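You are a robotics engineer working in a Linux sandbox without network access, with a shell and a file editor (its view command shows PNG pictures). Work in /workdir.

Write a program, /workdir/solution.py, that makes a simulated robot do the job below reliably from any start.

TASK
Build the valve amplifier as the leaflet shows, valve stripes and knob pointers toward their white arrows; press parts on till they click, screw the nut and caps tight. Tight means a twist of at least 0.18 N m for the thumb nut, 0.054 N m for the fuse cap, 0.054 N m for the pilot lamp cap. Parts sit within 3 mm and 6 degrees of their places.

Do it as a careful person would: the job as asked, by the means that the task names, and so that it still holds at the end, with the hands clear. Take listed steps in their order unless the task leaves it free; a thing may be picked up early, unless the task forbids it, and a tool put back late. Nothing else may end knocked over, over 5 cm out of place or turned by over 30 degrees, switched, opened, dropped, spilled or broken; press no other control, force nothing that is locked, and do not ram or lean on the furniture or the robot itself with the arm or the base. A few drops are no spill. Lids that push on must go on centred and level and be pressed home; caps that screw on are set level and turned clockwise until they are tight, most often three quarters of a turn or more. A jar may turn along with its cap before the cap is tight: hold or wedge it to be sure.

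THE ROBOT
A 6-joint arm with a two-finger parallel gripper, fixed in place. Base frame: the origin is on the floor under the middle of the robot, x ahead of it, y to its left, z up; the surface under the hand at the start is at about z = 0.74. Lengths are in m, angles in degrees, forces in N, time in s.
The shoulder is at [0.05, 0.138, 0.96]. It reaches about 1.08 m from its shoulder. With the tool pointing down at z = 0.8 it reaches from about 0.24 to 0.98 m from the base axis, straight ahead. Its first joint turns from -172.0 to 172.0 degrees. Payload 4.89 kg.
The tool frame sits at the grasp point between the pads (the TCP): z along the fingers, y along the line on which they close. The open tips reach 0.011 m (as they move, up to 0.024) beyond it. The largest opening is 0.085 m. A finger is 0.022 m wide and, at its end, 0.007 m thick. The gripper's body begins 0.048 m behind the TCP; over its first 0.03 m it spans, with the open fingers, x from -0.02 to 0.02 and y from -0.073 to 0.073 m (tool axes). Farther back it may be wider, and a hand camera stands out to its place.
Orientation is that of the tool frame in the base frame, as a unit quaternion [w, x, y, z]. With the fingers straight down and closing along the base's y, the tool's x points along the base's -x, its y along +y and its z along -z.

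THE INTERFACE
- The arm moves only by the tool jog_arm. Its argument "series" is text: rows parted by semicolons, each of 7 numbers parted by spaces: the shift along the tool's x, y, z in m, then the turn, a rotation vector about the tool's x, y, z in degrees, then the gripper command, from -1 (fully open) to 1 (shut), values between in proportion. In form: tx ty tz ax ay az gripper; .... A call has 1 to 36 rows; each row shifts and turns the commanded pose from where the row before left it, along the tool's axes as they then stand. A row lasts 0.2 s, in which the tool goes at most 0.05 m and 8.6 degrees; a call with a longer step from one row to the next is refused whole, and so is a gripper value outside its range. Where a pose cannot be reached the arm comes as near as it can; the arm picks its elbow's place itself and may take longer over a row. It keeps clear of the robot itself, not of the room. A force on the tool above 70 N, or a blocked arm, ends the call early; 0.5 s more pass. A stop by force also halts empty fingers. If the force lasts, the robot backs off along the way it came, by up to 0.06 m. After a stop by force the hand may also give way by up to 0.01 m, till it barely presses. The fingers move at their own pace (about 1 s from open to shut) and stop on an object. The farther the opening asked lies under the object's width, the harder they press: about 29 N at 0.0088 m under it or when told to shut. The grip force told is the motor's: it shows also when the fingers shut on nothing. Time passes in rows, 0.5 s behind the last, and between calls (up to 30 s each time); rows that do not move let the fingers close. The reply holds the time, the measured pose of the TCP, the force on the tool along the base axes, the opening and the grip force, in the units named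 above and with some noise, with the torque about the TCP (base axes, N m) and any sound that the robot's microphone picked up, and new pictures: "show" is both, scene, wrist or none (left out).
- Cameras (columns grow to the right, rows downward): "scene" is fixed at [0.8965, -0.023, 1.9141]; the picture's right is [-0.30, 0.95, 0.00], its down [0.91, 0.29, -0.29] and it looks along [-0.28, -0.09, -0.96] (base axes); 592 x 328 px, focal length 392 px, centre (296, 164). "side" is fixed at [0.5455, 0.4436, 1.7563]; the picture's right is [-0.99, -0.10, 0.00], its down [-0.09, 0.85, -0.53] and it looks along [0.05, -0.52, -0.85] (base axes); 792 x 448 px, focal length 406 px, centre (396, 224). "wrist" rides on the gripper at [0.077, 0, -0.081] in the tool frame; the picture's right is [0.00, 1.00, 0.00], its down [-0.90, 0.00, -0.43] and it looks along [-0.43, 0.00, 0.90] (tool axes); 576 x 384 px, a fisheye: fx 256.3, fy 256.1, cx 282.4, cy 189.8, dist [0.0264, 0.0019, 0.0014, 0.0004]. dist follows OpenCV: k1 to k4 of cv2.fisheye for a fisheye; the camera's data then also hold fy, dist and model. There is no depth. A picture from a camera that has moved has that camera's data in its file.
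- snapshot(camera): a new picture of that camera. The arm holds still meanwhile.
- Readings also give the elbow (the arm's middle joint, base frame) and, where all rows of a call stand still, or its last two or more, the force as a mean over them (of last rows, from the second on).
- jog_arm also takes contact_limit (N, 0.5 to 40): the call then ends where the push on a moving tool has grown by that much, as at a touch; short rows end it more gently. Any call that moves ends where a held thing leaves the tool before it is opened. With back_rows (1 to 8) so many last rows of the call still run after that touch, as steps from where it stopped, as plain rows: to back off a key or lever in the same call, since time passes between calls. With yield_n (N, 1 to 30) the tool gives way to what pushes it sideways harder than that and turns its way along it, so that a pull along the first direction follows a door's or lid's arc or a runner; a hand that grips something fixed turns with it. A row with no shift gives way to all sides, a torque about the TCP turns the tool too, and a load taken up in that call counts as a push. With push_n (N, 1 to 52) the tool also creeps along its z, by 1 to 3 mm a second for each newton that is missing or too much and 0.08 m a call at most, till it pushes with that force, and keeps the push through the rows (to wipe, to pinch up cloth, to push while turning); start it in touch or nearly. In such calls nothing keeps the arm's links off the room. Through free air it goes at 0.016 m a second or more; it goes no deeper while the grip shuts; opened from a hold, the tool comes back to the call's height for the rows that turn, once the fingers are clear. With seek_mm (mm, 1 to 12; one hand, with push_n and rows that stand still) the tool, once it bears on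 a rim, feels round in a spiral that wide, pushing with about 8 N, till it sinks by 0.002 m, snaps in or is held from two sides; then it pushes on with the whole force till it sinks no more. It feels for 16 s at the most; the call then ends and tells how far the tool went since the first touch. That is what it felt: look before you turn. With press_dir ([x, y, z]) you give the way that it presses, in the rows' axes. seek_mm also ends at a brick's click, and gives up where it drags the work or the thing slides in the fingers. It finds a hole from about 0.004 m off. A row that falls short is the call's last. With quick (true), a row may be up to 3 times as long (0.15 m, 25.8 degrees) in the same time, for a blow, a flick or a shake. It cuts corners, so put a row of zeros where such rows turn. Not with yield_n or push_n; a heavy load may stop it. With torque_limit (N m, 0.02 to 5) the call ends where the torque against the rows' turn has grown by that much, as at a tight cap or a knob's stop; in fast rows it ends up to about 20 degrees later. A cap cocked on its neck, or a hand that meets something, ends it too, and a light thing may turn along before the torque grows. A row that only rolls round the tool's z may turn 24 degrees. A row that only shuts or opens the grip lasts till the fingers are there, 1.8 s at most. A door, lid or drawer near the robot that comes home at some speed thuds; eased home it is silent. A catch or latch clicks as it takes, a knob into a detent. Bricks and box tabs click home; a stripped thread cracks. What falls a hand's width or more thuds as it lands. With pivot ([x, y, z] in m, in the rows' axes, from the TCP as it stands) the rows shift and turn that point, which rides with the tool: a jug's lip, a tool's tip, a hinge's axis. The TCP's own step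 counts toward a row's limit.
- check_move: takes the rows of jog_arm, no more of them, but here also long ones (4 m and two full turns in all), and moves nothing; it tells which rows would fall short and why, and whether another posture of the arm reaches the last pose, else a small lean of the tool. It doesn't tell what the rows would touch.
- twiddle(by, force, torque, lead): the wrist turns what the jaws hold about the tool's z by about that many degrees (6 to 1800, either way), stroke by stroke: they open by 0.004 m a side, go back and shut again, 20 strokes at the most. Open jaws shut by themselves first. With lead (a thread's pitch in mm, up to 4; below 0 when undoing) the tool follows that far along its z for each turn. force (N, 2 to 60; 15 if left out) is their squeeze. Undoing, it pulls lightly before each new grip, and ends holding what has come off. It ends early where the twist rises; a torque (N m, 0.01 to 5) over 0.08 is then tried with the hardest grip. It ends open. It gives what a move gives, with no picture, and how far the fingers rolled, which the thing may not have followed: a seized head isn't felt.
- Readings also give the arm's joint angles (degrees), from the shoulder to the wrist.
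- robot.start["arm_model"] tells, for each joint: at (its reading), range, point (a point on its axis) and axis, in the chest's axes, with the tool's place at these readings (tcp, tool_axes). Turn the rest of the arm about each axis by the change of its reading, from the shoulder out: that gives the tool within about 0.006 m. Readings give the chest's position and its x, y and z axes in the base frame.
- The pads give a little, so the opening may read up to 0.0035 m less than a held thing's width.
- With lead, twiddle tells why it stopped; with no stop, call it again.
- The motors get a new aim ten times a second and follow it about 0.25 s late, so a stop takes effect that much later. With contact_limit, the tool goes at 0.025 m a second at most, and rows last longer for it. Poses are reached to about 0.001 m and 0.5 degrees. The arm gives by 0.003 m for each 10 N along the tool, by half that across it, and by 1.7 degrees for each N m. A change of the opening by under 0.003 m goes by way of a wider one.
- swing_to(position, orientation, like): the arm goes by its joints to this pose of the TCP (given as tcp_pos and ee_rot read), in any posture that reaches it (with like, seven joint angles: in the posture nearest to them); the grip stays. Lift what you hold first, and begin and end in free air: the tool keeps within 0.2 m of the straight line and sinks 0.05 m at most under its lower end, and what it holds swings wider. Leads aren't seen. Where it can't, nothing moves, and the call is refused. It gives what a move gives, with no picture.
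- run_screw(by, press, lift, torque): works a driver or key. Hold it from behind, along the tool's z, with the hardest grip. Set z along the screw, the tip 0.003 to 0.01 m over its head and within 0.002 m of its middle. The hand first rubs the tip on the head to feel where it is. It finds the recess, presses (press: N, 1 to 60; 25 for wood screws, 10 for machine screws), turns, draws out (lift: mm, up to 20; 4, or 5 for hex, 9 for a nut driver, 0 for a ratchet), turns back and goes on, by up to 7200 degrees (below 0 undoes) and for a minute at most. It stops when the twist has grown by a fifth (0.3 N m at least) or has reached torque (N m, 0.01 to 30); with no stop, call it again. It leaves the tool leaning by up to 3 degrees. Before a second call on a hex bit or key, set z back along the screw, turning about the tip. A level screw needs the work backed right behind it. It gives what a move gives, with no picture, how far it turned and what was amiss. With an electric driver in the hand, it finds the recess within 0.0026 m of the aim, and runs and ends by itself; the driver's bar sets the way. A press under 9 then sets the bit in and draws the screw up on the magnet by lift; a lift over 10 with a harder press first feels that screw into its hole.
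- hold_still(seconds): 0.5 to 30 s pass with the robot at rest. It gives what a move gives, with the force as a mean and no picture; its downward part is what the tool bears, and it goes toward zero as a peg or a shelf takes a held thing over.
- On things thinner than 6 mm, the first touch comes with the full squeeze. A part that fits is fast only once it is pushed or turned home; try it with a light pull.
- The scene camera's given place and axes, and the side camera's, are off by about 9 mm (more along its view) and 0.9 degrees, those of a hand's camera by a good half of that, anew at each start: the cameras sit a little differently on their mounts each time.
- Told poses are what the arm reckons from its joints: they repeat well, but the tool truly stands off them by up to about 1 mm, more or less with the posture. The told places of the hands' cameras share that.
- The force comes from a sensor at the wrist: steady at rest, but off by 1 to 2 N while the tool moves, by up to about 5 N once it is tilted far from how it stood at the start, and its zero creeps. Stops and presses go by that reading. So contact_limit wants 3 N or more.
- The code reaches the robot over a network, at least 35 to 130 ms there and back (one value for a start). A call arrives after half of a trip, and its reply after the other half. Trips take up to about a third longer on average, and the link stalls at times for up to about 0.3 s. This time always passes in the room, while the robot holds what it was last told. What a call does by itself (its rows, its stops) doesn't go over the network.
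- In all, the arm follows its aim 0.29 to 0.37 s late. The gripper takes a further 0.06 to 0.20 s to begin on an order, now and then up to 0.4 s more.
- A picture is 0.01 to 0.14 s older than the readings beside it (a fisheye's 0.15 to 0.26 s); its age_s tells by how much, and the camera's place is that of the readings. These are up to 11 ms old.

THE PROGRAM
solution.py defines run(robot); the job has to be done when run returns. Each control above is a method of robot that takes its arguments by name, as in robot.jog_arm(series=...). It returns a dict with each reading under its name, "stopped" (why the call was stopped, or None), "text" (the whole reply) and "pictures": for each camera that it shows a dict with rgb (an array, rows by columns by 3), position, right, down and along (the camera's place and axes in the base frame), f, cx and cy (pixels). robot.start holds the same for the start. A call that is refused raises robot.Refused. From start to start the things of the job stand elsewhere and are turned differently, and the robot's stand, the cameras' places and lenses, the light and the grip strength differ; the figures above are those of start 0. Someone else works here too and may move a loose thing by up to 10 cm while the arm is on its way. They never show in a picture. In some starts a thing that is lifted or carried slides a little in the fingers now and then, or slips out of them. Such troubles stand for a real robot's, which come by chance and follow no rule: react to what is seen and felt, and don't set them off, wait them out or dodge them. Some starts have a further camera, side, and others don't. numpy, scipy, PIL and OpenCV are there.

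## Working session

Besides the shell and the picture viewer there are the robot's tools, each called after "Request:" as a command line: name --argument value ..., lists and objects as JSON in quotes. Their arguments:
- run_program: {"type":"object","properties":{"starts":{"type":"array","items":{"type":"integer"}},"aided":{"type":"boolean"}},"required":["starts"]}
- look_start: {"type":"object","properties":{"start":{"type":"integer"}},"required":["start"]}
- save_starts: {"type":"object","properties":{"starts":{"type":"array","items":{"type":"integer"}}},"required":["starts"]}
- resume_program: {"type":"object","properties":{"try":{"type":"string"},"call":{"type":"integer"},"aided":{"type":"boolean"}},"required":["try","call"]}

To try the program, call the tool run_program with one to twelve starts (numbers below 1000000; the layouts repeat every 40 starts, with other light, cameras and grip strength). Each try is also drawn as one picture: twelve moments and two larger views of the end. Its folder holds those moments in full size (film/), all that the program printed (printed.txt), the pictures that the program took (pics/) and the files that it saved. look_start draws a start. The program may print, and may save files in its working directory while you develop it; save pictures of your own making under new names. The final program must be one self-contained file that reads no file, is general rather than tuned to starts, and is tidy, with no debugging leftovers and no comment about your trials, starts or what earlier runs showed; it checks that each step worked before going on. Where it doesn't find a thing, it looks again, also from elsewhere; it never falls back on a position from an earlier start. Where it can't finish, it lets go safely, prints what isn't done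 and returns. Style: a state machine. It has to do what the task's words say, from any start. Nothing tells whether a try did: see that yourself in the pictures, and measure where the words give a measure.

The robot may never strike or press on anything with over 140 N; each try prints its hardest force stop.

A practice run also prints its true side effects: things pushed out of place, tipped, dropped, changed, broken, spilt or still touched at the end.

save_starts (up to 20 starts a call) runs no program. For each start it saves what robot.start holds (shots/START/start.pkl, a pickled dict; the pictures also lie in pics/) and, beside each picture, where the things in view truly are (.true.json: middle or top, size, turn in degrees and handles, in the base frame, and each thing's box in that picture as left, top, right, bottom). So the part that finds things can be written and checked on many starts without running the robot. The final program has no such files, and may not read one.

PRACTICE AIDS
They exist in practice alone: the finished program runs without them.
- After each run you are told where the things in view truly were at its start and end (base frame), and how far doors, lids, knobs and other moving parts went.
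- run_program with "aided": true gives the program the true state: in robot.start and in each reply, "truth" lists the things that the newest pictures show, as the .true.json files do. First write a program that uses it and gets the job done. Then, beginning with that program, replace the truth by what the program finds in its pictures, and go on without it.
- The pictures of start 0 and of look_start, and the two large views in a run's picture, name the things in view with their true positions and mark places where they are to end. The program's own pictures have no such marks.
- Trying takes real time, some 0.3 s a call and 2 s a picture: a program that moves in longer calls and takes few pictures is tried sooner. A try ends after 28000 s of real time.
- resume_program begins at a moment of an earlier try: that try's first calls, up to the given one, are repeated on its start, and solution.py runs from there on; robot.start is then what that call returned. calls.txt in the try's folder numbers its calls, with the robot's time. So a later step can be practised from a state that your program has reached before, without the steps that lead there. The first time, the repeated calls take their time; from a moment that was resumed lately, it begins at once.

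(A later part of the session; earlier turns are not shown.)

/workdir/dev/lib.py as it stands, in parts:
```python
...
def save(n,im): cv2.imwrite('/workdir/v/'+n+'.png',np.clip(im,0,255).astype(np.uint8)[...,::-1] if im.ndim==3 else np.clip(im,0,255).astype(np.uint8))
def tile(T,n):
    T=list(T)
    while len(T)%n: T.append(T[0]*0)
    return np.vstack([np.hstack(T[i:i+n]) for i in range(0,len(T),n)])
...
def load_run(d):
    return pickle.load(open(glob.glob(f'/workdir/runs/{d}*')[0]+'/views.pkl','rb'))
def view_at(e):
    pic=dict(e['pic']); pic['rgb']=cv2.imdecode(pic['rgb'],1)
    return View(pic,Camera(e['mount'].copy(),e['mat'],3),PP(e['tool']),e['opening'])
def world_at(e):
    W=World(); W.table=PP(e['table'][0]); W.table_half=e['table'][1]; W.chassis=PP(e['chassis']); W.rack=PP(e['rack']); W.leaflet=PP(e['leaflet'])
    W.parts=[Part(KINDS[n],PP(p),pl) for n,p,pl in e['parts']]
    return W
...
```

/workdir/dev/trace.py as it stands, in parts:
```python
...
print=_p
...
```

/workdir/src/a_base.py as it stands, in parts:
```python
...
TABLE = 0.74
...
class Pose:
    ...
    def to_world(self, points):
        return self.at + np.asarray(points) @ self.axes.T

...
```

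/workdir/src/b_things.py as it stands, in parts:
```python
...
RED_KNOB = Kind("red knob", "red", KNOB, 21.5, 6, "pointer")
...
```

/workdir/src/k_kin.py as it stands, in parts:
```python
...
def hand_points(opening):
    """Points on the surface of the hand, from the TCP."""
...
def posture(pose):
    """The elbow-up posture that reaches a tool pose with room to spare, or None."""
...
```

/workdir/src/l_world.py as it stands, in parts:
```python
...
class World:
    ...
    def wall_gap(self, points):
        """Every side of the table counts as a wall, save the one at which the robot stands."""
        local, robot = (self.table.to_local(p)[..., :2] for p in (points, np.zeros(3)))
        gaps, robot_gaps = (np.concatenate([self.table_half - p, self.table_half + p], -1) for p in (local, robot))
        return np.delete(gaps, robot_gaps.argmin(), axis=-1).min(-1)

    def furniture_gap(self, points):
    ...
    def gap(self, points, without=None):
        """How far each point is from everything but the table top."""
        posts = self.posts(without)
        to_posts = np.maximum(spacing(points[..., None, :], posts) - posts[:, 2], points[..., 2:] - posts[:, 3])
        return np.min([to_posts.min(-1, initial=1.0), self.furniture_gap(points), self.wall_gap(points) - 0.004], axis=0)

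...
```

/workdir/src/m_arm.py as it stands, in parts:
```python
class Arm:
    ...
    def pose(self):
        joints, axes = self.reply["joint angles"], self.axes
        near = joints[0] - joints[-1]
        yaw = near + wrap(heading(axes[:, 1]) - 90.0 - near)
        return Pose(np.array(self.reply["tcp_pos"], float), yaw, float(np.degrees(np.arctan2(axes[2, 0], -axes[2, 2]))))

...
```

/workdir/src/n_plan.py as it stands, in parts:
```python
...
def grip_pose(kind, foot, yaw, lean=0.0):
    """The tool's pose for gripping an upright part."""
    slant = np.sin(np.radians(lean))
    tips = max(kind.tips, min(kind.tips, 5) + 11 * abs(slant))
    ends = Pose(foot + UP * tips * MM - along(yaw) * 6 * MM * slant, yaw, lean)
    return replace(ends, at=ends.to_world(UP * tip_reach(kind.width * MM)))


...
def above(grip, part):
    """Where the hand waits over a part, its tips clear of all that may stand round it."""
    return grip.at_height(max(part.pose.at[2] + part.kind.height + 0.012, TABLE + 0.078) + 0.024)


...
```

```bash
cd /workdir && cat src/e_find.py; cat dev/lib.py dev/trace.py dev/xdrop.py dev/tr.sh dev/ed.py dev/t8.py; ls runs | tail -40
```

```text
# ---------------------------------------------------------------- finding things

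class Plan:
    """Several views laid over each other as seen from straight above."""

    def __init__(self, views, centre=(0.62, -0.15), half=(0.55, 0.8), cell=0.005):
        self.views, self.cell = views, cell
        xs, ys = (middle + steps(size, cell) for middle, size in zip(centre, half))
        self.points = grid(xs, ys, [0.0]).reshape(len(xs), len(ys), 3)
        self.levels = {}

    def layer(self, colour, z):
        """The mean of a colour at this height, and where it was seen at all."""
        if z not in self.levels:
            points, self.levels[z] = self.points + UP * z, []
            for view in self.views:
                pixels = view.project(points)
                weight = sample(view.clear, pixels) / np.linalg.norm(points - view.at, axis=2) ** 2
                self.levels[z].append((view, pixels, weight))
        total = sum(weight for _, _, weight in self.levels[z])
        mean = sum(sample(view.colours[colour], pixels) * weight for view, pixels, weight in self.levels[z])
        return (mean / (total + 1e-6)).astype(np.float32), total > 0.1

    def match(self, template, z, allowed=True):
        """The best pose for a template of (colour, height, points, weight), and its score from -1 to 1."""
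        layers = [np.where(seen, 2 * mean - 1, 0).astype(np.float32)
                  for mean, seen in (self.layer(colour, height) for colour, height, _, _ in template)]
        size = int(max(np.linalg.norm(points, axis=1).max() for _, _, points, _ in template) / self.cell) + 1
        total = sum(abs(weight) for *_, weight in template)
        best = (None, -1.0)
        for yaw in np.arange(0.0, 360.0, 4.0):
            score = 0
            for layer, (_, _, points, weight) in zip(layers, template):
                cells = np.round(points @ turn_z(yaw).T / self.cell).astype(int) + size
                kernel = np.zeros((2 * size + 1,) * 2, np.float32)
                np.add.at(kernel, (cells[:, 0], cells[:, 1]), weight / len(points) / total)
                score = score + cv2.filter2D(layer, -1, kernel, borderType=cv2.BORDER_CONSTANT)
            score = np.where(allowed, score, -1)
            if score.max() > best[1]:
                best = Pose(self.points.reshape(-1, 3)[score.argmax()] + UP * z, wrap(yaw)), float(score.max())
        return best


def patch(x, y, half_x, half_y):
    """Points that fill a rectangle given in millimetres."""
    return grid(x + steps(half_x, 4), y + steps(half_y, 4), [0]) * MM


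def border(half, margin):
    return subdivided(sides(rectangle(half + margin)), 4 * MM)[0]


def best_run(values):
    """The stretch with the greatest sum: its start, its end and that sum."""
    sums = np.r_[0, np.cumsum(values)]
    end = int(np.argmax(sums - np.minimum.accumulate(sums)))
    start = int(np.argmin(sums[:end + 1]))
    return start, end, sums[end] - sums[start]


def find_table(views):
    """The rectangle that the mat fills best: its middle, and half its sides."""
    plan = Plan(views, cell=0.006)
    mat, seen = plan.layer("mat", TABLE)
    points, gain = plan.points[seen], mat[seen] - 0.15
    best = (-np.inf,)
    for yaw in np.arange(-45.0, 45.0, 0.5):
        cells = np.floor(points @ turn_z(yaw) / plan.cell).astype(int)[:, :2]
        origin = cells.min(0)
        shape = np.ptp(cells, axis=0) + 1
        sums = np.bincount(np.ravel_multi_index((cells - origin).T, shape), gain, shape.prod()).reshape(shape)
        y0, y1 = 0, shape[1]
        for _ in range(2):
            x0, x1, _ = best_run(sums[:, y0:y1].sum(1))
            y0, y1, score = best_run(sums[x0:x1].sum(0))
        if score > best[0]:
            best = score, yaw, (np.array([(x0, y0), (x1, y1)]) + origin) * plan.cell
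    _, yaw, (low, high) = best
    return Pose(turn_z(yaw) @ np.r_[(low + high) / 2, TABLE], yaw), (high - low) / 2


CHASSIS_OUTLINE = drawn_outline(rectangle(CHASSIS_HALF), *(circle(17, (x, y, 3.5)) * MM for x, y in SOCKETS),
                                *(circle(18.5, (x, y, 12)) * MM for x, y in CUPS))
RACK_OUTLINE = drawn_outline(rectangle(RACK_HALF))
LEAFLET_OUTLINE = drawn_outline(np.array([(-LEAFLET_HALF, 0, 0), (LEAFLET_HALF, 0, 0),
                                          (LEAFLET_HALF, LEAFLET_DEPTH, LEAFLET_HEIGHT),
                                          (-LEAFLET_HALF, LEAFLET_DEPTH, LEAFLET_HEIGHT)]))


def find_chassis(plan):
    fittings = np.vstack([patch(x, y, 8, 8) for x, y in (*SOCKETS, *CUPS, BOLT)])
    pose, score = plan.match([("teal", CHASSIS_TOP, patch(0, 0, 156, 96), 2), ("teal", CHASSIS_TOP, fittings, -1),
                              ("teal", CHASSIS_TOP, border(CHASSIS_HALF, 0.012), -1)], CHASSIS_TOP)
    return align(plan.views, CHASSIS_OUTLINE, pose, x=0.01, y=0.01, yaw=4)[0] if score > 0.3 else None


def find_rack(plan, allowed):
    """The rack; the red-based valves tell which end is which."""
    def redness(candidate):
        points = candidate.to_world(np.vstack([circle(12, (96, y, 12), 12) for y in (-34, 34)]) * MM)
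        return sum(sample(view.colours["red"] * view.clear, view.project(points)).sum() for view in plan.views)

    pose, score = plan.match([("wood", RACK_TOP, patch(0, 0, 118, 56), 2),
                              ("wood", RACK_TOP, border(RACK_HALF, 0.012), -1)], RACK_TOP, allowed)
    if score < 0.2:
        return None
    pose, _ = align(plan.views, RACK_OUTLINE, pose, x=0.01, y=0.01, yaw=4)
    return max(pose, replace(pose, yaw=wrap(pose.yaw + 180.0)), key=redness)


def find_leaflet(plan, allowed):
    template = [("print", TABLE, patch(0, -25, 200, 8), -2), ("print", TABLE, patch(0, 25, 200, 8), 1)]
    for share in (0.15, 0.5, 0.85):
        y, z = LEAFLET_DEPTH * share / MM, TABLE + LEAFLET_HEIGHT * share
        template += [("print", z, patch(0, y, 190, 4), 1.5),
                     ("print", z, np.vstack([patch(x, y, 8, 4) for x in (-235, 235)]), -1)]
    for x, share in ((-150, 0.73), (152, 0.16)):
        template.append(("teal", TABLE + LEAFLET_HEIGHT * share, patch(x, LEAFLET_DEPTH * share / MM, 32, 4), 1))
    pose, score = plan.match(template, TABLE, allowed)
    return align(plan.views, LEAFLET_OUTLINE, pose, x=0.025, y=0.025, yaw=5)[0] if score > 0.3 else None


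def sight_arrows(view, chassis, span):
    """The numbers of the white arrows that show in a view, and the pixel of each one's middle."""
    pose, _ = align([view], CHASSIS_OUTLINE, chassis, x=span, y=span, yaw=100 * span)
    if span > 0.01:
        pose, _ = align([view], CHASSIS_OUTLINE, pose, x=0.007, y=0.007, z=0.016, yaw=0.6)
    window = grid(steps(6.4, 0.2), steps(6.4, 0.2), [0]).reshape(65, 65, 3) * MM
    rim = np.pad(np.zeros((59, 59), bool), 3, constant_values=True)
    red = view.rgb[..., 0].astype(np.float32)
    found = []
    for number, arrow in enumerate(ARROWS):
        points = pose.to_world(arrow + window)
        pixels = view.project(points)
        values = sample(red, pixels)
        ground = np.median(values)
        rise = values[22:43, 22:43].max() - ground
        if not view.shows(points).all() or rise < 35 or (sample(view.colours["teal"], pixels)[rim] > 0.3).mean() < 0.8:
            continue
        labels, _ = ndimage.label(values > ground + rise / 2)
        blob = labels == labels[22:43, 22:43].flat[values[22:43, 22:43].argmax()]
        if 12 < blob.sum() * 0.04 < 40 and not blob[rim].any():
            weight = np.clip(values - ground - 0.2 * rise, 0, None) * ndimage.binary_dilation(blob, iterations=5)
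            found.append((number, np.average(pixels.reshape(-1, 2), axis=0, weights=weight.ravel())))
    return found


def calibrate(views, camera, chassis):
    """Works out the camera's mount and the chassis's pose together. Gives the pose and the typical miss."""
    for span in (0.024, 0.004, 0.002):
        sights = [(view, *map(np.array, zip(*found))) for view in views
                  if (found := sight_arrows(view, chassis, span))]
        if sum(len(numbers) for _, numbers, _ in sights) < 20:
            raise Trouble("too few arrows show on the chassis")

        def misses(x):
            camera.mount = x[:6]
            arrows = Pose(x[6:9], x[9]).to_world(ARROWS)
            return np.concatenate([*((view.project(arrows[numbers]) - pixels).ravel() for view, numbers, pixels in sights),
                                   x[3:6] / 0.05, [(x[8] - CHASSIS_TOP) / MM * 3]])

        fit = least_squares(misses, np.r_[camera.mount, chassis.at, chassis.yaw], loss="soft_l1", f_scale=0.3,
                            x_scale=[MM] * 3 + [0.003] * 3 + [MM] * 3 + [0.3])
        camera.mount, chassis = fit.x[:6], Pose(fit.x[6:9], fit.x[9])
    return chassis, float(np.median(np.abs(fit.fun)))


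def relocate(view, chassis, near):
    """The chassis's pose in this view, truest round the point `near`; None if it isn't where it was."""
    found = sight_arrows(view, chassis, 0.004)
    if len(found) < 2:
        return None
    numbers, pixels = map(np.array, zip(*found))
    weights = 1 / np.hypot(1, spacing(chassis.to_world(ARROWS[numbers]), near) / 0.07)

    def pose(x):
        return Pose(chassis.at + [x[0] * MM, x[1] * MM, 0], chassis.yaw + x[2])

    def misses(x):
        return np.r_[((view.project(pose(x).to_world(ARROWS[numbers])) - pixels) * weights[:, None]).ravel(), 0.5 * x[2]]

    fit = least_squares(misses, np.zeros(3), loss="soft_l1", f_scale=0.3)
    return pose(fit.x) if np.median(np.abs(fit.fun[:-1])) < 0.6 else None
import glob,pickle,sys,time
for _f in sorted(glob.glob('/workdir/src/*.py')): exec(compile(open(_f).read(),_f,'exec'))
def datasets(pat='runs/01[45]_*'):
    for d in sorted(glob.glob(pat)):
        try: T,L=pickle.load(open(d+'/log.pkl','rb'))
        except FileNotFoundError: continue
        T=list(T)
        for l in L:
            for t in l[5] or []:
                if not any(spacing(t['centre'],u['centre'])<0.005 for u in T): T.append(t)
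        yield d,T,L
def save(n,im): cv2.imwrite('/workdir/v/'+n+'.png',np.clip(im,0,255).astype(np.uint8)[...,::-1] if im.ndim==3 else np.clip(im,0,255).astype(np.uint8))
def tile(T,n):
    T=list(T)
    while len(T)%n: T.append(T[0]*0)
    return np.vstack([np.hstack(T[i:i+n]) for i in range(0,len(T),n)])
def views_of(L,cam=None):
    cam=cam or Camera()
    V=[View(l[1],cam,Pose(l[2],l[3],l[4]),FULL_OPENING) for l in L]
    cam.mat=mat_tint(V[3])
    return V,cam
def world_of(d,L):
    m,mat,ta,ty,half,ca,cy,ra,ry,la,ly=pickle.load(open('/workdir/dev/fixed.pkl','rb'))[d]
    V,cam=views_of(L,Camera(m,mat,4)); W=World(); W.table=Pose(ta,ty); W.table_half=half; W.chassis=Pose(ca,cy); W.rack=Pose(ra,ry); W.leaflet=Pose(la,ly)
    return V,W
KINDS={k.name:k for k in [s.kind for s in STEPS]}
def PP(t): return t and Pose(*t)
def load_run(d):
    return pickle.load(open(glob.glob(f'/workdir/runs/{d}*')[0]+'/views.pkl','rb'))
def view_at(e):
    pic=dict(e['pic']); pic['rgb']=cv2.imdecode(pic['rgb'],1)
    return View(pic,Camera(e['mount'].copy(),e['mat'],3),PP(e['tool']),e['opening'])
def world_at(e):
    W=World(); W.table=PP(e['table'][0]); W.table_half=e['table'][1]; W.chassis=PP(e['chassis']); W.rack=PP(e['rack']); W.leaflet=PP(e['leaflet'])
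    W.parts=[Part(KINDS[n],PP(p),pl) for n,p,pl in e['parts']]
    return W
def overlay(v,kind,pose,half=45,z=2.5,col=(0,255,0),im=None,c=None):
    c=v.project(pose.at+UP*kind.height/2).astype(int) if c is None else c
    if im is None: im=cv2.resize(cv2.getRectSubPix(v.rgb,(2*half,2*half),(c[0]-0.5,c[1]-0.5)),None,fx=z,fy=z,interpolation=cv2.INTER_CUBIC)
    pts,_=part_outline(kind)(v,pose)
    for p in ((v.project(pose.to_world(pts))-c+half+0.5)*z-0.5)[::2]: cv2.circle(im,tuple(np.round(p).astype(int)),0,col,-1)
    return im


# ======== development trace
import pickle as _pk, time as _tm, traceback as _tb, sys as _sys
_LOG=open('trace.txt','w'); _VIEWS=[]; _ST={'s':'','job':None}; _print=print
def _p(*a): _print(*a,file=_LOG,flush=True)
print=_p
def _f(v,s=1,n=1): return '['+' '.join(f'{x*s:.{n}f}' for x in v)+']'
_call=Arm.call
def call(self,control,**k):
    _call(self,control,**k); r=self.reply; j=_ST['job']; _ST['n']=_ST.get('n',0)+1
    if r['stopped'] or r.get('heard') or control!='jog_arm' or 'push_n' in k:
        ex=' '.join(f'{a.split()[-1]}={b}' for a,b in r.items() if a in('heard','fingers rolled') or 'since' in a or 'went' in a)
        why=(r['stopped'] or '').split('; the commanded')[0].replace('stopped in row','row').replace('the force on the tool changed by as much as was asked','touch')
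        _p(f"      #{_ST['n']} {control[:3]}{' seek' if 'seek_mm' in k else ''} F{_f(r['force'])} w{r['gripper_width']*1e3:.1f} h{j.foot_height if j and j.held and j.world.chassis else 0:.1f}",why[:150],ex)
Arm.call=call
_settle=Arm.settle
def settle(self,pose,**k):
    n=_ST['n']; r=_settle(self,pose,**k); _p(f"      settle n{_ST['n']-n} e{_f(self.pose.at-pose.at,1e3)} {self.pose.yaw-pose.yaw:.1f} {self.pose.lean-pose.lean:.1f}"); return r
Arm.settle=settle
_fd=Job.feel_down
def feel_down(self,depth,step=0.002):
    a=self.arm.pose; r=_fd(self,depth,step); _p(f'      down {depth*1e3:.1f} went{_f(self.arm.pose.at-a.at,1e3)}'); return r
Job.feel_down=feel_down
_look=Job.look
def look(self):
    v=_look(self); pic=dict(self.arm.reply['pictures']['wrist']); pic['rgb']=cv2.imencode('.png',pic['rgb'])[1]
    P=lambda p:p and (p.at,p.yaw,p.lean)
    _VIEWS.append(dict(state=_ST['s'],n=_ST['n'],step=20-len(self.todo),pic=pic,tool=P(v.tool),opening=v.opening,held=P(self.held),part=self.part and (self.part.kind.name,P(self.part.pose),self.part.place),mount=self.camera.mount.copy(),mat=self.camera.mat,chassis=P(self.world.chassis),rack=P(self.world.rack),leaflet=P(self.world.leaflet),table=(P(self.world.table),self.world.table_half),parts=[(p.kind.name,P(p.pose),p.place) for p in self.world.parts],truth=self.arm.reply.get('truth')))
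    return v
Job.look=look
_align=align
def align(views,outline,pose,**k):
    q,s=_align(views,outline,pose,**k)
    who=_sys._getframe(1).f_code.co_name
    if who in('measure_held','check','inspect_racked'): _p(f'      {who} d{_f(pose.to_local(q.at),1e3)} yaw{q.yaw-pose.yaw:.1f} lean{q.lean-pose.lean:.1f} s{s:.2f}')
    return q,s
_mark=read_mark
def read_mark(view,kind,pose):
    a,c=_mark(view,kind,pose); _p(f'      mark {wrap(a-view.tool.yaw):.1f} c{c:.2f}'); return a,c
_rel=relocate
def relocate(view,ch,near):
    q=_rel(view,ch,near); _p('      relocate',q and f'd{_f(q.to_world(ch.to_local(near))-near,1e3)} yaw{q.yaw-ch.yaw:.2f}'); return q
def _run(self):
    _ST['job']=self; state=self.survey; t0=_tm.time(); log=Counter()
    while state:
        _ST['s']=n=state.__name__; a=self.arm; p=a.pose
        if n in('search','withdraw','regrip','set_down'): log[f'{20-len(self.todo)}{n}']+=1
        if n!='choose': _p(f"{20-len(self.todo)} {self.todo[0].kind.name if self.todo else ''} {n} #{_ST.get('n',0)} t{a.reply['clock']:.0f} r{_tm.time()-t0:.0f} at{_f(p.at,1,3)} y{p.yaw:.0f} l{p.lean:.0f} w{a.width*1e3:.1f}"+(f" h{self.foot_height:.1f} held{_f(self.held.at,1e3)}" if self.held else '')+(f" part{_f(self.part.pose.at,1,3)} s{self.part.score:.2f}" if n in('approach','pick') else ''))
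        try: state=state()
        except Trouble as e:
            log[f'{20-len(self.todo)}{n}:{e}'[:70]]+=1; _p('   TROUBLE',e); state=self.recover
        if n=='take_stock': _p('   stock',_f(self.camera.mount,1e3),' '.join(f'{p.kind.name}:{p.score:.2f}' for p in self.world.parts if p.place=='table'))
    _print('left',len(self.todo),self.faults,'; '.join(f'{k}*{v}' if v>1 else k for k,v in log.items())[:500])
def run(robot):
    try: _run(Job(robot))
    finally: _pk.dump(_VIEWS,open('views.pkl','wb'))

import os as _os
def _drop_run(self):
    _ST['job']=self; rng=np.random.default_rng(int(_os.getcwd().split('start')[-1])); arm=self.arm
    state=self.survey
    while state!=self.choose: _ST['s']=state.__name__; state=state()
    W=self.world; drops=[]
    for step in list(STEPS):
        self.todo=[step]; self.tries.clear(); state=self.choose
        try:
            while state not in(self.aim,self.set_down,self.search,self.finish): _ST['s']=state.__name__; state=state()
            if state in(self.search,self.finish): continue
            r=np.hypot(*self.bare[:,:2].T); spots=self.bare[(r>0.4)&(r<0.85)]
            spots=spots[((spots-W.rack.at)@unit(W.rack.at-W.chassis.at)<0.1)]
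            spot=spots[np.argmax(np.minimum(W.gap(spots+UP*0.005),0.09)+0.5*np.minimum(W.inside_table(spots),0.12)+rng.uniform(0,0.01,len(spots)))]
            way=along(heading(spot)+rng.uniform(-90,90))
            t=holding(self.held,Pose(spot+UP*rng.uniform(0.08,0.13),heading(spot)+rng.uniform(-60,60)))
            self.travel(t.shifted(-way*0.09)); rows=[[*(way*0.03)@arm.axes,0,0,0]]*4
            arm.opening=self.part.kind.width*MM+0.012
            arm.send(rows); part=self.part; self.held=None; part.pose=Pose(spot); W.parts.remove(part); arm.opening=FULL_OPENING
            arm.call('hold_still',seconds=2)
            _ST['s']='fallen'
            for side,z in((0,0.99),(60,0.93)):
                p=vantage(W,spot,side)
                if p: self.travel(p.at_height(z)); self.look()
            tr=[t for t in arm.reply.get('truth',[]) if part.kind.name.split()[-1] in t['name'] and spacing(t['centre'],spot)<0.25]
            tr=min(tr,key=lambda t:spacing(t['centre'],spot)) if tr else None
            if tr: part.pose=Pose(np.array([*tr['centre'][:2],TABLE]))
            drops.append(f"{part.kind.name[:9]}:{tr and tr['tilt']}@{tr and round(spacing(tr['centre'],spot)*100)}")
            _ST['s']='fallen2'; p=Pose(part.pose.at-along(heading(spot))*0.0,heading(spot)).at_height(0.86)
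            if W.room(p,0.06)>0.01: arm.opening=0.06; self.travel(p); self.look()
            part.place='junk'; W.parts.append(part)
        except Trouble as e:
            _p('TROUBLE',e)
            if self.held: self.let_go()
            arm.move(lifted(arm.pose,1.0),step=0.02)
    _print(' '.join(drops))
_normal=_run
def _run(self):
    return _drop_run(self) if int(_os.getcwd().split('start')[-1]) in DROPS else _normal(self)
DROPS=(2,3,7,8)
#!/bin/sh
# tr.sh run pattern before after
grep -n -m1 -B${3:-6} -A${4:-3} "$2" /workdir/runs/$1*/trace.txt | cut -d: -f2- | sed 's/^[0-9]*-//' | cut -c1-${5:-140}
def edit(name,*pairs):
    p='/workdir/'+(name if '/' in name else 'src/'+name); s=open(p).read()
    for a,b in pairs:
        assert s.count(a)==1,(name,a,s.count(a))
        s=s.replace(a,b)
    open(p,'w').write(s)
exec(open('/workdir/dev/lib.py').read())
def why(W,tool,opening,without=()):
    j=posture(tool)
    if j is None: return 'no posture'
    hand=tool.to_world(hand_points(round(opening,3))); g=W.gap(hand,without); i=g.argmin(); p=hand[i][None]
    l=W.gap(j.spheres[:,:3])-j.spheres[:,3]-0.008
    return f'roll{j.roll:.0f} el{j.elbow:.0f} hand {g[i]*1e3:.1f} at{np.round(hand_points(round(opening,3))[i]*1e3)} wall{W.wall_gap(p)[0]*1e3:.0f} furn{W.furniture_gap(p)[0]*1e3:.0f} links {l.min()*1e3:.0f} #{l.argmin()}'
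if __name__=='__main__':
  R=load_run('017_start1'); e=R[-1]; W=world_at(e); part=[p for p in W.parts if p.kind is WASHER][0]
  for y in list(range(16,50,6))+list(range(-164,-130,6)): print(y,why(W,grip_pose(WASHER,part.pose.at,y),0.0495,[part]))
  R=load_run('017_start5'); e=R[-1]; W=world_at(e); now=PP(e['tool']); part=[p for p in W.parts if p.kind is LAMP_CAP][0]
  g=plan_grasp(W,part,STEPS[5],now); print(now,g); a=above(g.pose,part)
  for z in (0.85,0.9,1.0,1.1): print(z,why(W,a.at_height(z),0.042),'|',why(W,now.at_height(z),0.042))
  R=load_run('017_start0'); e=R[-1]; W=world_at(e); now=Pose(np.array([0.834,-0.488,0.824]),-138,12)
  W.parts=[p for p in W.parts if spacing(p.pose.at,now.at)>0.03]
  for z in (0.824,0.85,0.9,1.0,1.1): print(z,why(W,now.at_height(z),0.03))
009_start0
010_start0
011_start0
012_start0
013_start0
014_start0
014_start4
015_start1
015_start10
015_start12
015_start17
015_start28
015_start38
015_start6
015_start7
016_start0
017_start0
017_start1
017_start2
017_start3
017_start4
017_start5
018_start0
018_start1
018_start4
018_start5
018_start6
018_start7
018_start8
018_start9
019_start7
020_start7
021_start10
021_start11
021_start12
021_start13
021_start2
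021_start3
021_start7
021_start8
```

```bash
cd /workdir && dev/tr.sh 021_start10 "no room" 14 30 170; echo ------; dev/tr.sh 021_start11 "set_down" 14 50 170
```

```text
      measure_held d[0.7 0.2 -0.0] yaw0.0 lean0.0 s0.65
      measure_held d[0.7 -0.0 -1.0] yaw0.0 lean0.0 s0.68
      relocate d[-0.0 -0.5 0.0] yaw0.00
6 fuse cap insert #168 t589 r488 at[0.539 -0.208 0.873] y-84 l-0 w21.2 h47.6 held[0.7 0.2 -29.6]
      settle n1 e[0.1 0.1 -0.2] 0.0 -0.2
 touch 
      down 23.8 went[-0.2 0.0 -19.8]
6 fuse cap screw #170 t594 r492 at[0.538 -0.208 0.845] y-84 l-0 w21.2 h19.0 held[0.7 0.2 -29.6]
      #171 twi F[-0.4 -0.9 -0.8] w31.9 h16.5 the twist at the wrist rose to the torque asked for rolled=703.0
6 fuse cap release #171 t653 r539 at[0.537 -0.208 0.842] y-37 l-0 w31.9 h16.5 held[0.7 0.2 -29.6]
6 fuse cap check #173 t656 r541 at[0.538 -0.208 0.878] y-37 l-0 w30.0
      relocate d[-0.1 0.4 0.0] yaw0.01
      check d[0.0 -0.2 -0.1] yaw0.0 lean0.0 s0.65
7 red knob approach #174 t657 r542 at[0.538 -0.208 0.878] y-37 l-0 w30.0 part[0.824 -0.737 0.740] s0.58
   TROUBLE there is no room to grip the red knob
7 red knob recover #174 t657 r542 at[0.538 -0.208 0.878] y-37 l-0 w30.0
7 red knob search #176 t660 r543 at[0.538 -0.209 0.900] y-37 l-0 w38.0
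7 red knob approach #178 t664 r546 at[0.645 -0.577 0.990] y-42 l-22 w84.8 part[0.815 -0.732 0.740] s0.57
   TROUBLE there is no room to grip the red knob
7 red knob recover #178 t664 r546 at[0.645 -0.577 0.990] y-42 l-22 w84.8
7 red knob search #180 t667 r547 at[0.645 -0.577 0.990] y-42 l-22 w84.8
7 red knob approach #182 t669 r549 at[0.685 -0.568 0.990] y-40 l-11 w84.8 part[0.817 -0.732 0.740] s0.59
   TROUBLE there is no room to grip the red knob
7 red knob recover #182 t669 r549 at[0.685 -0.568 0.990] y-40 l-11 w84.8
7 red knob search #184 t672 r550 at[0.685 -0.568 0.990] y-40 l-11 w84.8
7 red knob approach #186 t675 r552 at[0.565 -0.627 0.990] y-48 l-0 w84.8 part[0.819 -0.738 0.740] s0.52
   TROUBLE there is no room to grip the red knob
7 red knob recover #186 t675 r552 at[0.565 -0.627 0.990] y-48 l-0 w84.8
7 red knob search #188 t677 r553 at[0.565 -0.627 0.990] y-48 l-0 w84.8
7 red knob search #190 t681 r555 at[0.758 -0.437 0.990] y-30 l-0 w84.8
7 red knob search #192 t684 r557 at[0.864 -0.398 0.989] y-24 l-11 w84.8
7 red knob search #194 t688 r559 at[0.560 -0.432 0.990] y-38 l-0 w84.8
7 red knob search #196 t692 r562 at[0.754 -0.244 0.990] y-18 l-0 w84.8
7 red knob search #198 t695 r564 at[0.857 -0.223 0.990] y-15 l-11 w84.8
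7 red knob search #200 t699 r566 at[0.555 -0.241 0.991] y-23 l0 w84.8
7 red knob search #202 t702 r568 at[0.752 -0.054 0.990] y-4 l-0 w84.8
7 red knob search #204 t706 r570 at[0.852 -0.049 0.990] y-3 l-11 w84.8
7 red knob search #206 t709 r572 at[0.552 -0.053 0.989] y-6 l-0 w84.8
7 red knob search #208 t713 r575 at[0.753 0.136 0.991] y11 l-0 w84.8
7 red knob search #210 t716 r577 at[0.853 0.122 0.990] y8 l-11 w84.8
7 red knob search #212 t720 r579 at[0.553 0.134 0.990] y14 l-0 w84.8
7 red knob approach #214 t726 r583 at[0.598 -0.648 0.990] y-22 l-22 w84.8 part[0.819 -0.738 0.740] s0.53
   TROUBLE there is no room to grip the red knob
7 red knob recover #214 t726 r583 at[0.598 -0.648 0.990] y-22 l-22 w84.8
7 red knob search #216 t729 r583 at[0.598 -0.648 0.990] y-22 l-22 w84.8
------
      down 10.0 went[0.0 0.2 -6.2]
8 cream knob press #179 t651 r537 at[0.610 -0.192 0.830] y-110 l0 w21.8 h3.8 held[0.1 0.2 -30.1]
8 cream knob release #180 t653 r540 at[0.610 -0.192 0.830] y-110 l0 w21.8 h3.8 held[0.1 0.2 -30.1]
8 cream knob check #182 t657 r542 at[0.610 -0.192 0.866] y-110 l-0 w29.9
      relocate d[-0.1 0.3 0.0] yaw-0.04
      check d[-0.0 0.1 -0.4] yaw0.0 lean0.0 s0.71
      mark 112.2 c0.77
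9 cream knob approach #183 t658 r544 at[0.610 -0.192 0.866] y-110 l-0 w29.9 part[0.847 -0.548 0.740] s0.50
      mark 19.8 c0.64
9 cream knob approach #185 t664 r547 at[0.844 -0.546 0.840] y-205 l12 w40.1 part[0.849 -0.549 0.740] s0.54
      mark 0.2 c0.74
9 cream knob pick #187 t667 r550 at[0.842 -0.549 0.842] y-185 l22 w40.1 part[0.849 -0.549 0.740] s0.56
      settle n3 e[0.0 0.1 0.0] 0.0 0.0
      down 70.5 went[0.1 0.1 -70.9]
9 cream knob set_down #193 t678 r555 at[0.842 -0.548 0.801] y-185 l22 w22.1 h-26.3 held[5.5 0.0 -31.3]
      settle n2 e[-0.3 0.0 0.2] 0.0 0.0
 the held thing left the tool 
      down 60.0 went[-0.2 0.1 -19.7]
9 cream knob approach #199 t691 r562 at[0.563 -0.530 0.842] y-185 l22 w30.3 part[0.570 -0.530 0.740] s0.56
9 cream knob search #201 t695 r564 at[0.570 -0.530 0.843] y-185 l0 w40.5
9 cream knob approach #203 t703 r568 at[0.541 -0.503 0.989] y-43 l0 w85.3 part[0.525 -0.493 0.740] s0.49
      mark 167.4 c-0.02
9 cream knob pick #205 t707 r571 at[0.525 -0.493 0.842] y-63 l-0 w39.4 part[0.522 -0.494 0.740] s0.34
      settle n3 e[0.3 -0.8 -0.8] -0.1 -0.5
      down 71.0 went[0.2 0.4 -70.0]
   TROUBLE the fingers did not close on the cream knob
9 cream knob recover #210 t717 r576 at[0.523 -0.494 0.771] y-63 l-0 w25.5
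9 cream knob approach #212 t722 r578 at[0.523 -0.495 0.900] y-63 l-0 w33.3 part[0.522 -0.494 0.740] s0.34
9 cream knob search #214 t725 r580 at[0.522 -0.494 0.842] y-63 l0 w40.5
9 cream knob approach #216 t729 r583 at[0.467 -0.411 0.990] y-41 l0 w84.7 part[0.525 -0.496 0.740] s0.44
9 cream knob search #218 t734 r586 at[0.525 -0.494 0.842] y-56 l0 w40.5
9 cream knob approach #220 t738 r588 at[0.472 -0.605 0.990] y-52 l-0 w85.3 part[0.525 -0.489 0.740] s0.47
      mark 162.3 c-0.04
9 cream knob pick #222 t742 r592 at[0.524 -0.489 0.842] y-67 l0 w39.4 part[0.522 -0.495 0.740] s0.35
      settle n1 e[0.3 -0.2 -0.1] -0.1 -0.1
      down 71.7 went[-0.1 -0.8 -72.0]
   TROUBLE the fingers did not close on the cream knob
9 cream knob recover #225 t749 r595 at[0.522 -0.496 0.770] y-62 l0 w24.8
9 cream knob approach #227 t754 r597 at[0.522 -0.495 0.900] y-62 l0 w32.6 part[0.522 -0.495 0.740] s0.35
      mark 118.8 c-0.01
9 cream knob pick #229 t757 r600 at[0.522 -0.495 0.842] y-62 l0 w39.4 part[0.519 -0.496 0.740] s0.35
      settle n3 e[0.8 0.1 -0.2] 0.0 0.4
      down 71.6 went[-0.2 0.6 -72.0]
   TROUBLE the fingers did not close on the cream knob
9 cream knob recover #234 t768 r604 at[0.520 -0.495 0.770] y-62 l0 w24.8
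9 cream knob approach #236 t772 r606 at[0.519 -0.494 0.899] y-62 l0 w32.6 part[0.519 -0.496 0.740] s0.35
9 cream knob search #238 t775 r609 at[0.519 -0.496 0.842] y-62 l-0 w39.4
9 cream knob approach #240 t780 r611 at[0.661 -0.415 0.991] y-32 l-0 w84.7 part[0.516 -0.496 0.740] s0.44
      mark 137.1 c-0.01
9 cream knob pick #242 t784 r615 at[0.516 -0.496 0.843] y-62 l0 w40.5 part[0.517 -0.496 0.740] s0.33
      settle n1 e[-0.1 -0.2 0.0] -0.2 -0.2
      down 71.8 went[0.2 0.2 -72.0]
   TROUBLE the fingers did not close on the cream knob
9 cream knob recover #245 t792 r618 at[0.517 -0.496 0.770] y-62 l-0 w24.8
9 cream knob approach #247 t796 r619 at[0.518 -0.497 0.900] y-62 l-0 w32.6 part[0.517 -0.496 0.740] s0.33
      mark 116.0 c-0.02
9 cream knob pick #249 t799 r623 at[0.517 -0.496 0.842] y-62 l0 w39.4 part[0.516 -0.497 0.740] s0.34
      settle n1 e[0.3 0.1 -0.1] 0.0 -0.2
      down 71.7 went[0.2 -0.7 -71.7]
   TROUBLE the fingers did not close on the cream knob
9 cream knob recover #252 t807 r626 at[0.516 -0.498 0.770] y-62 l-0 w24.8
9 cream knob approach #254 t811 r627 at[0.517 -0.498 0.900] y-62 l-0 w32.6 part[0.516 -0.497 0.740] s0.34
9 cream knob search #256 t814 r630 at[0.516 -0.497 0.842] y-62 l-0 w39.4
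9 cream knob search #258 t819 r632 at[0.667 -0.609 0.990] y-43 l0 w85.3
9 cream knob search #260 t824 r634 at[0.460 -0.219 0.989] y-26 l-0 w85.3
```

```bash
cd /workdir && cat > dev/t13.py <<'E'
exec(open('/workdir/dev/lib.py').read())
R=load_run('021_start11')
T=[]
for e in R:
    if e['step']==9 and e['n']<235:
        tr=[t for t in e['truth'] or [] if 'cream' in t['name']]
        print(e['n'],e['state'],[(np.round(t['centre'],3).tolist(),t.get('tilt'),t.get('yaw')) for t in tr])
        T.append(view_at(e).rgb)
print(e['truth'][0])
save('a',tile(T[:6],3))
E
python3 dev/t13.py; ls runs/021_start11; cat runs/021_start11/printed.txt
```

```text
185 approach [([0.609, -0.192, 0.81], 0, -88.0), ([0.848, -0.549, 0.75], 0, 85.0)]
187 approach [([0.609, -0.192, 0.81], 0, -88.0), ([0.848, -0.549, 0.75], 0, 85.0)]
201 approach [([0.609, -0.192, 0.81], 0, -88.0), ([0.523, -0.49, 0.75], 180, -33.0)]
203 search [([0.609, -0.192, 0.81], 0, -88.0), ([0.523, -0.49, 0.75], 180, -33.0)]
205 approach [([0.609, -0.192, 0.81], 0, -88.0), ([0.523, -0.49, 0.75], 180, -33.0)]
214 approach [([0.609, -0.192, 0.81], 0, -88.0), ([0.521, -0.491, 0.75], 180, -35.0)]
216 search [([0.609, -0.192, 0.81], 0, -88.0), ([0.521, -0.491, 0.75], 180, -35.0)]
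218 approach [([0.609, -0.192, 0.81], 0, -88.0), ([0.521, -0.491, 0.75], 180, -35.0)]
220 search [([0.609, -0.192, 0.81], 0, -88.0), ([0.521, -0.491, 0.75], 180, -35.0)]
222 approach [([0.609, -0.192, 0.81], 0, -88.0), ([0.521, -0.491, 0.75], 180, -35.0)]
229 approach [([0.609, -0.192, 0.81], 0, -88.0), ([0.52, -0.492, 0.75], 180, -40.0)]
calls.txt
film
film.png
pics
printed.txt
solution.py
trace.txt
views.pkl
left 11 [] 9set_down; 9search*20; 9pick:the fingers did not close on the cream knob*5Traceback (most recent call last):
  File "/workdir/dev/t13.py", line 9, in <module>
    print(e['truth'][0])
          ~~~~~~~~~~^^^
IndexError: list index out of range
```

View /workdir/v/a.png

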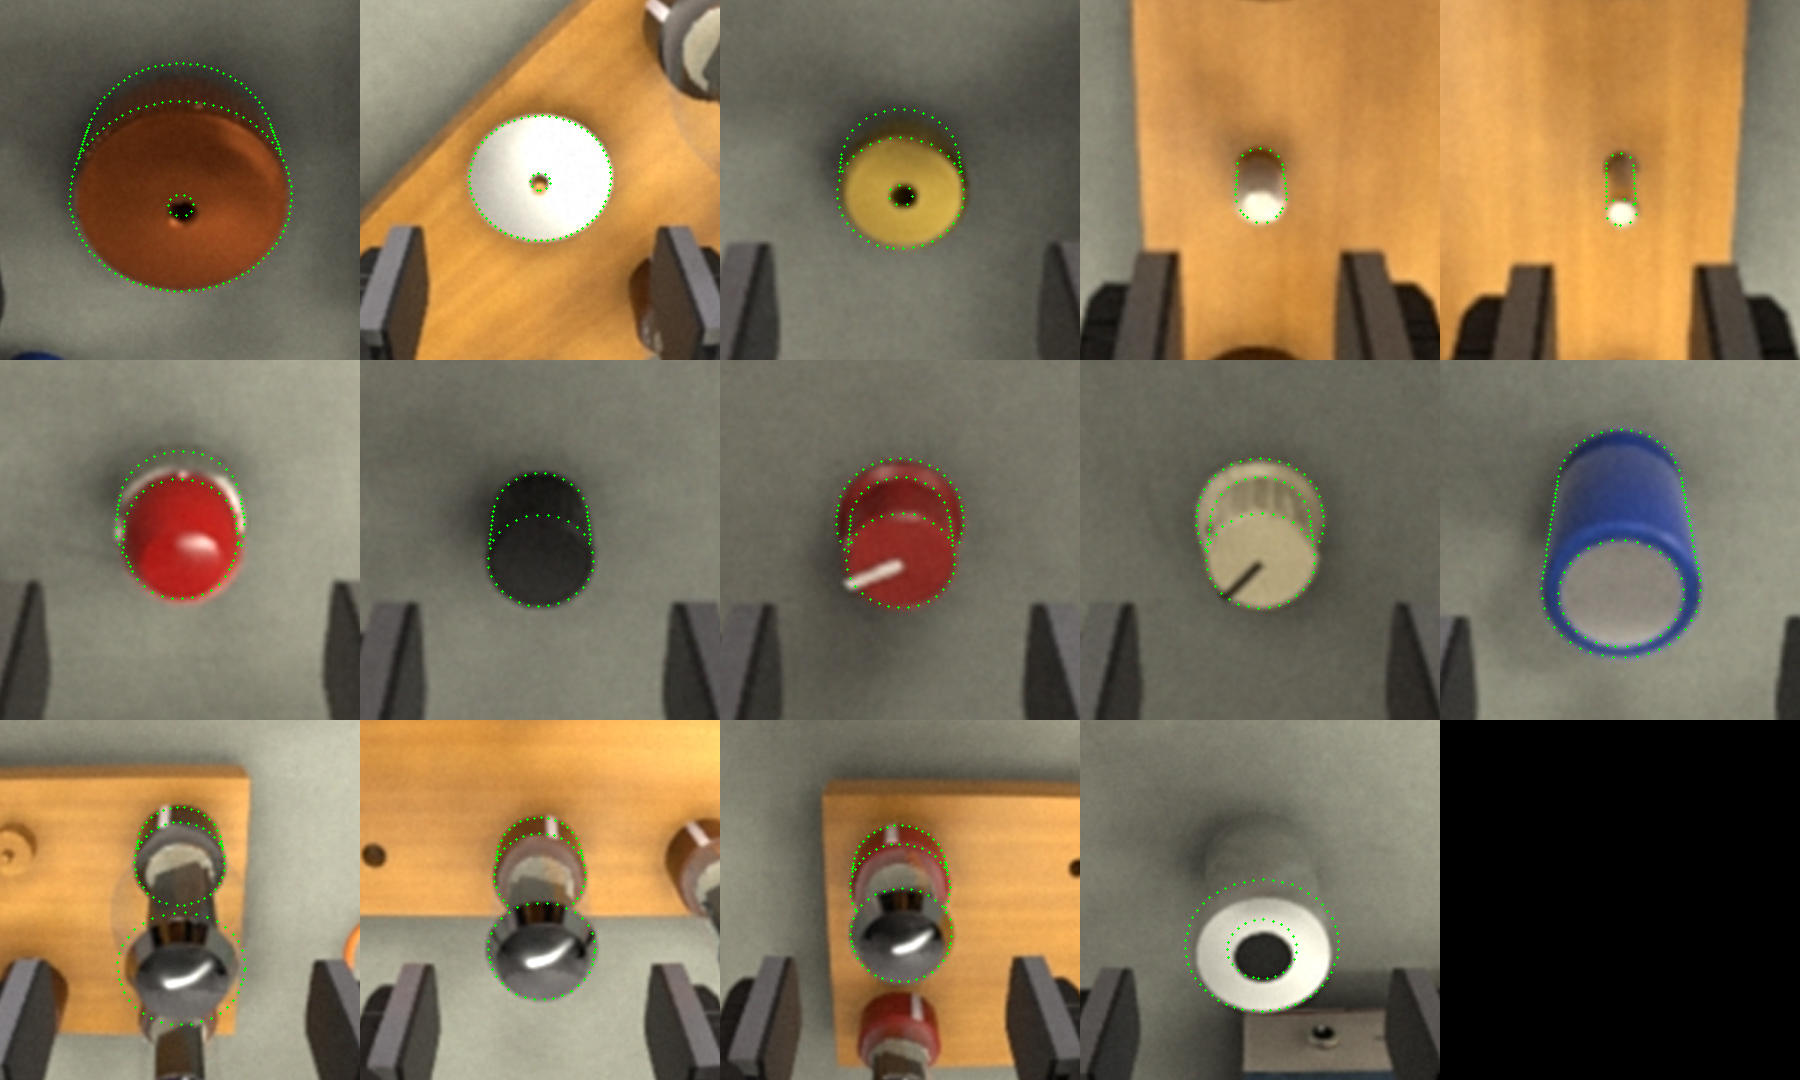

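```bash
cd /workdir && sed -i '/print(e\[.truth.\]\[0\])/d' dev/t13.py && python3 dev/t13.py >/dev/null; sed -n 192,201p runs/021_start11/calls.txt | cut -c1-250; grep -n "left the tool" runs/*/trace.txt | cut -c1-200
```

```text
192 676.8 s jog_arm
193 678.3 s jog_arm
194 682.1 s jog_arm
195 684.8 s jog_arm
196 686.0 s jog_arm
197 688.1 s jog_arm
198 689.5 s jog_arm
199 691.4 s jog_arm
200 693.8 s jog_arm
201 695.0 s jog_arm
runs/018_start0/trace.txt:283:      #284 jog F[-0.8 1.0 -0.1] w15.6 h69.2 row 13: the held thing left the tool heard=thud
runs/018_start0/trace.txt:284:   TROUBLE the arm did not get there (stopped in row 13: the held thing left the tool; the commanded pose is now the measured one)
runs/021_start11/trace.txt:189:      #197 jog F[-0.5 0.5 -1.5] w8.5 h-35.6 row 9: the held thing left the tool 
```

View /workdir/v/a.png

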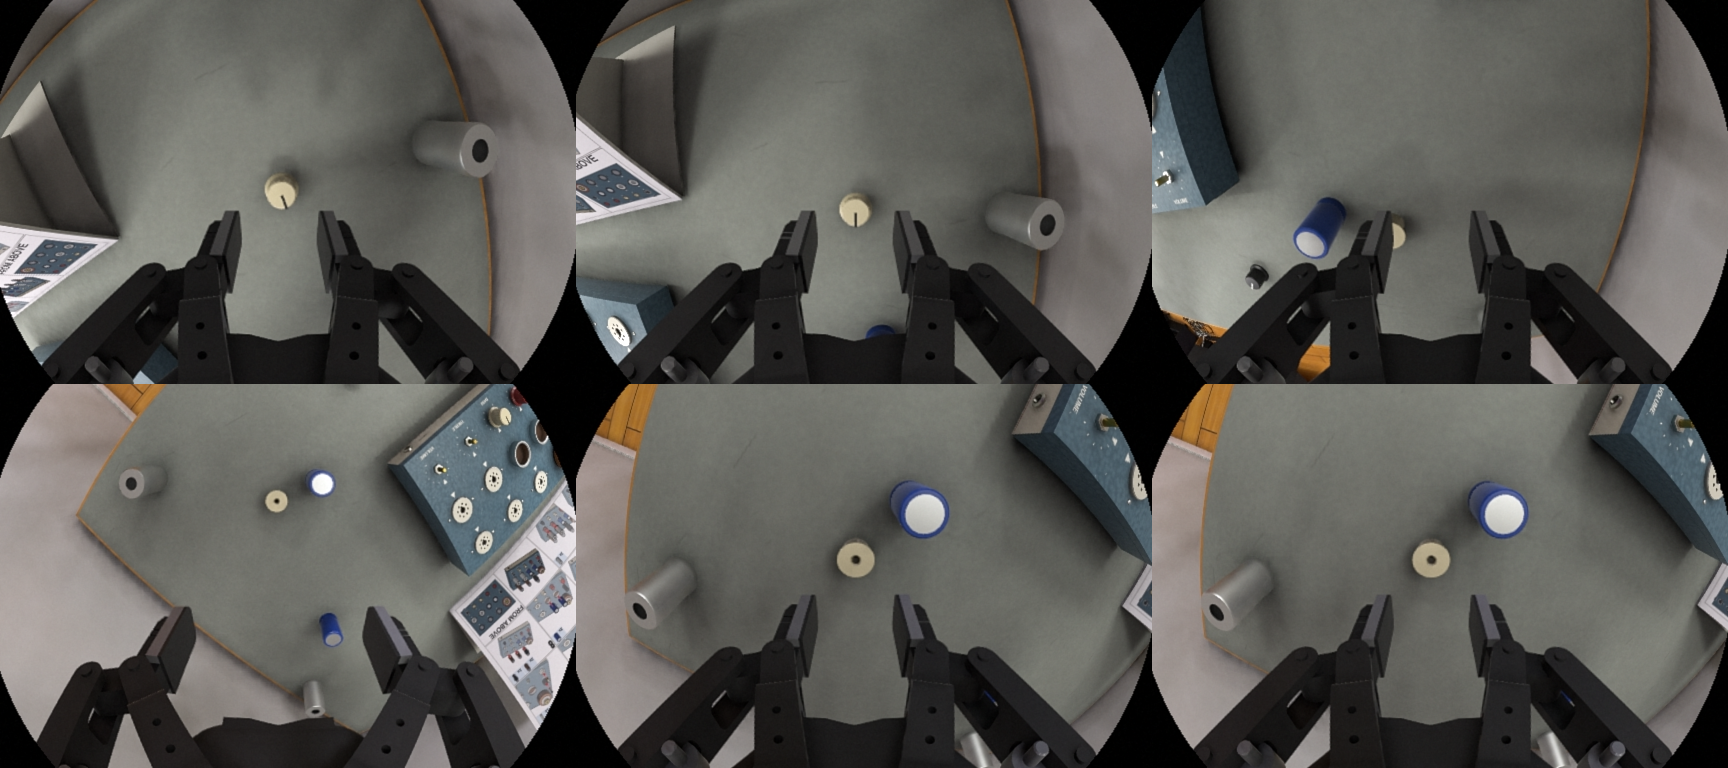

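```bash
cd /workdir && cat > dev/t8.py <<'E'
exec(open('/workdir/dev/lib.py').read())
def why(W,tool,opening,without=None):
    j=posture(tool)
    if j is None: return 'no posture'
    hand=tool.to_world(hand_points(round(opening,3))); g=W.gap(hand,without); i=g.argmin(); p=hand[i][None]
    l=W.gap(j.spheres[:,:3])-j.spheres[:,3]-0.008
    return f'roll{j.roll:.0f} el{j.elbow:.0f} wr{j.wrist:.0f} low{(hand[:,2].min()-TABLE)*1e3:.0f} hand {g[i]*1e3:.1f} at{np.round(hand_points(round(opening,3))[i]*1e3)} wall{W.wall_gap(p)[0]*1e3:.0f} furn{W.furniture_gap(p)[0]*1e3:.0f} links {l.min()*1e3:.0f} #{l.argmin()}'
E
cat > dev/t13.py <<'E'
exec(open('/workdir/dev/t8.py').read())
R=load_run('021_start10')
e=[e for e in R if e['step']==6][-1]; W=world_at(e); part=[p for p in W.parts if p.kind is RED_KNOB][0]
print(part.pose, W.wall_gap(part.pose.at), W.table, W.table_half)
for lean in (32,42,52,62,72):
  for y in range(-180,180,15):
    g=grip_pose(RED_KNOB,part.pose.at,y,lean)
    if posture(g): print(lean,y,why(W,g,0.0295,part.pose.at),'|',why(W,above(g,part),0.0295)[:40])
e=[e for e in R if e['step']==7][:4]
save('a',tile([view_at(x).rgb for x in e],2))
print([ (t['name'],np.round(t['centre'],3).tolist()) for t in e[1]['truth']])
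E
python3 dev/t13.py; ls shots | wc -l
```

```text
Pose(at=array([ 0.82364995, -0.73729833,  0.74      ]), yaw=np.float64(0.0), lean=np.float64(0.0)) 0.03070166643849581 Pose(at=array([ 0.792, -0.057,  0.74 ]), yaw=np.float64(0.0), lean=0.0) [0.384 0.711]
52 150 roll163 el26 wr70 low5 hand -10.2 at[-20.  65.  46.] wall-6 furn327 links 9 #30 | roll163 el30 wr70 low79 hand -10.2 at[-2
62 150 roll167 el26 wr66 low5 hand -5.6 at[-20.  65.  46.] wall-2 furn322 links -3 #29 | roll167 el33 wr66 low81 hand -5.6 at[-20
[('amplifier chassis', [0.663, -0.171, 0.793]), ('ring transformer', [0.54, -0.135, 0.812]), ('clamping washer', [0.54, -0.134, 0.828]), ('fuse', [0.538, -0.209, 0.814]), ('rectifier valve', [0.703, 0.194, 0.802]), ('power valve', [0.769, 0.129, 0.794]), ('power valve', [0.771, 0.193, 0.794]), ('small valve', [0.766, 0.001, 0.783]), ('small valve', [0.698, 0.003, 0.783]), ('valve shield', [0.83, -0.339, 0.772]), ('valve shield', [0.63, -0.49, 0.772]), ('can capacitor', [0.793, -0.477, 0.765]), ('can capacitor', [0.685, -0.614, 0.765]), ('red knob', [0.824, -0.738, 0.75]), ('cream knob', [0.693, -0.721, 0.75]), ('cream knob', [0.794, -0.417, 0.75])]
40
```

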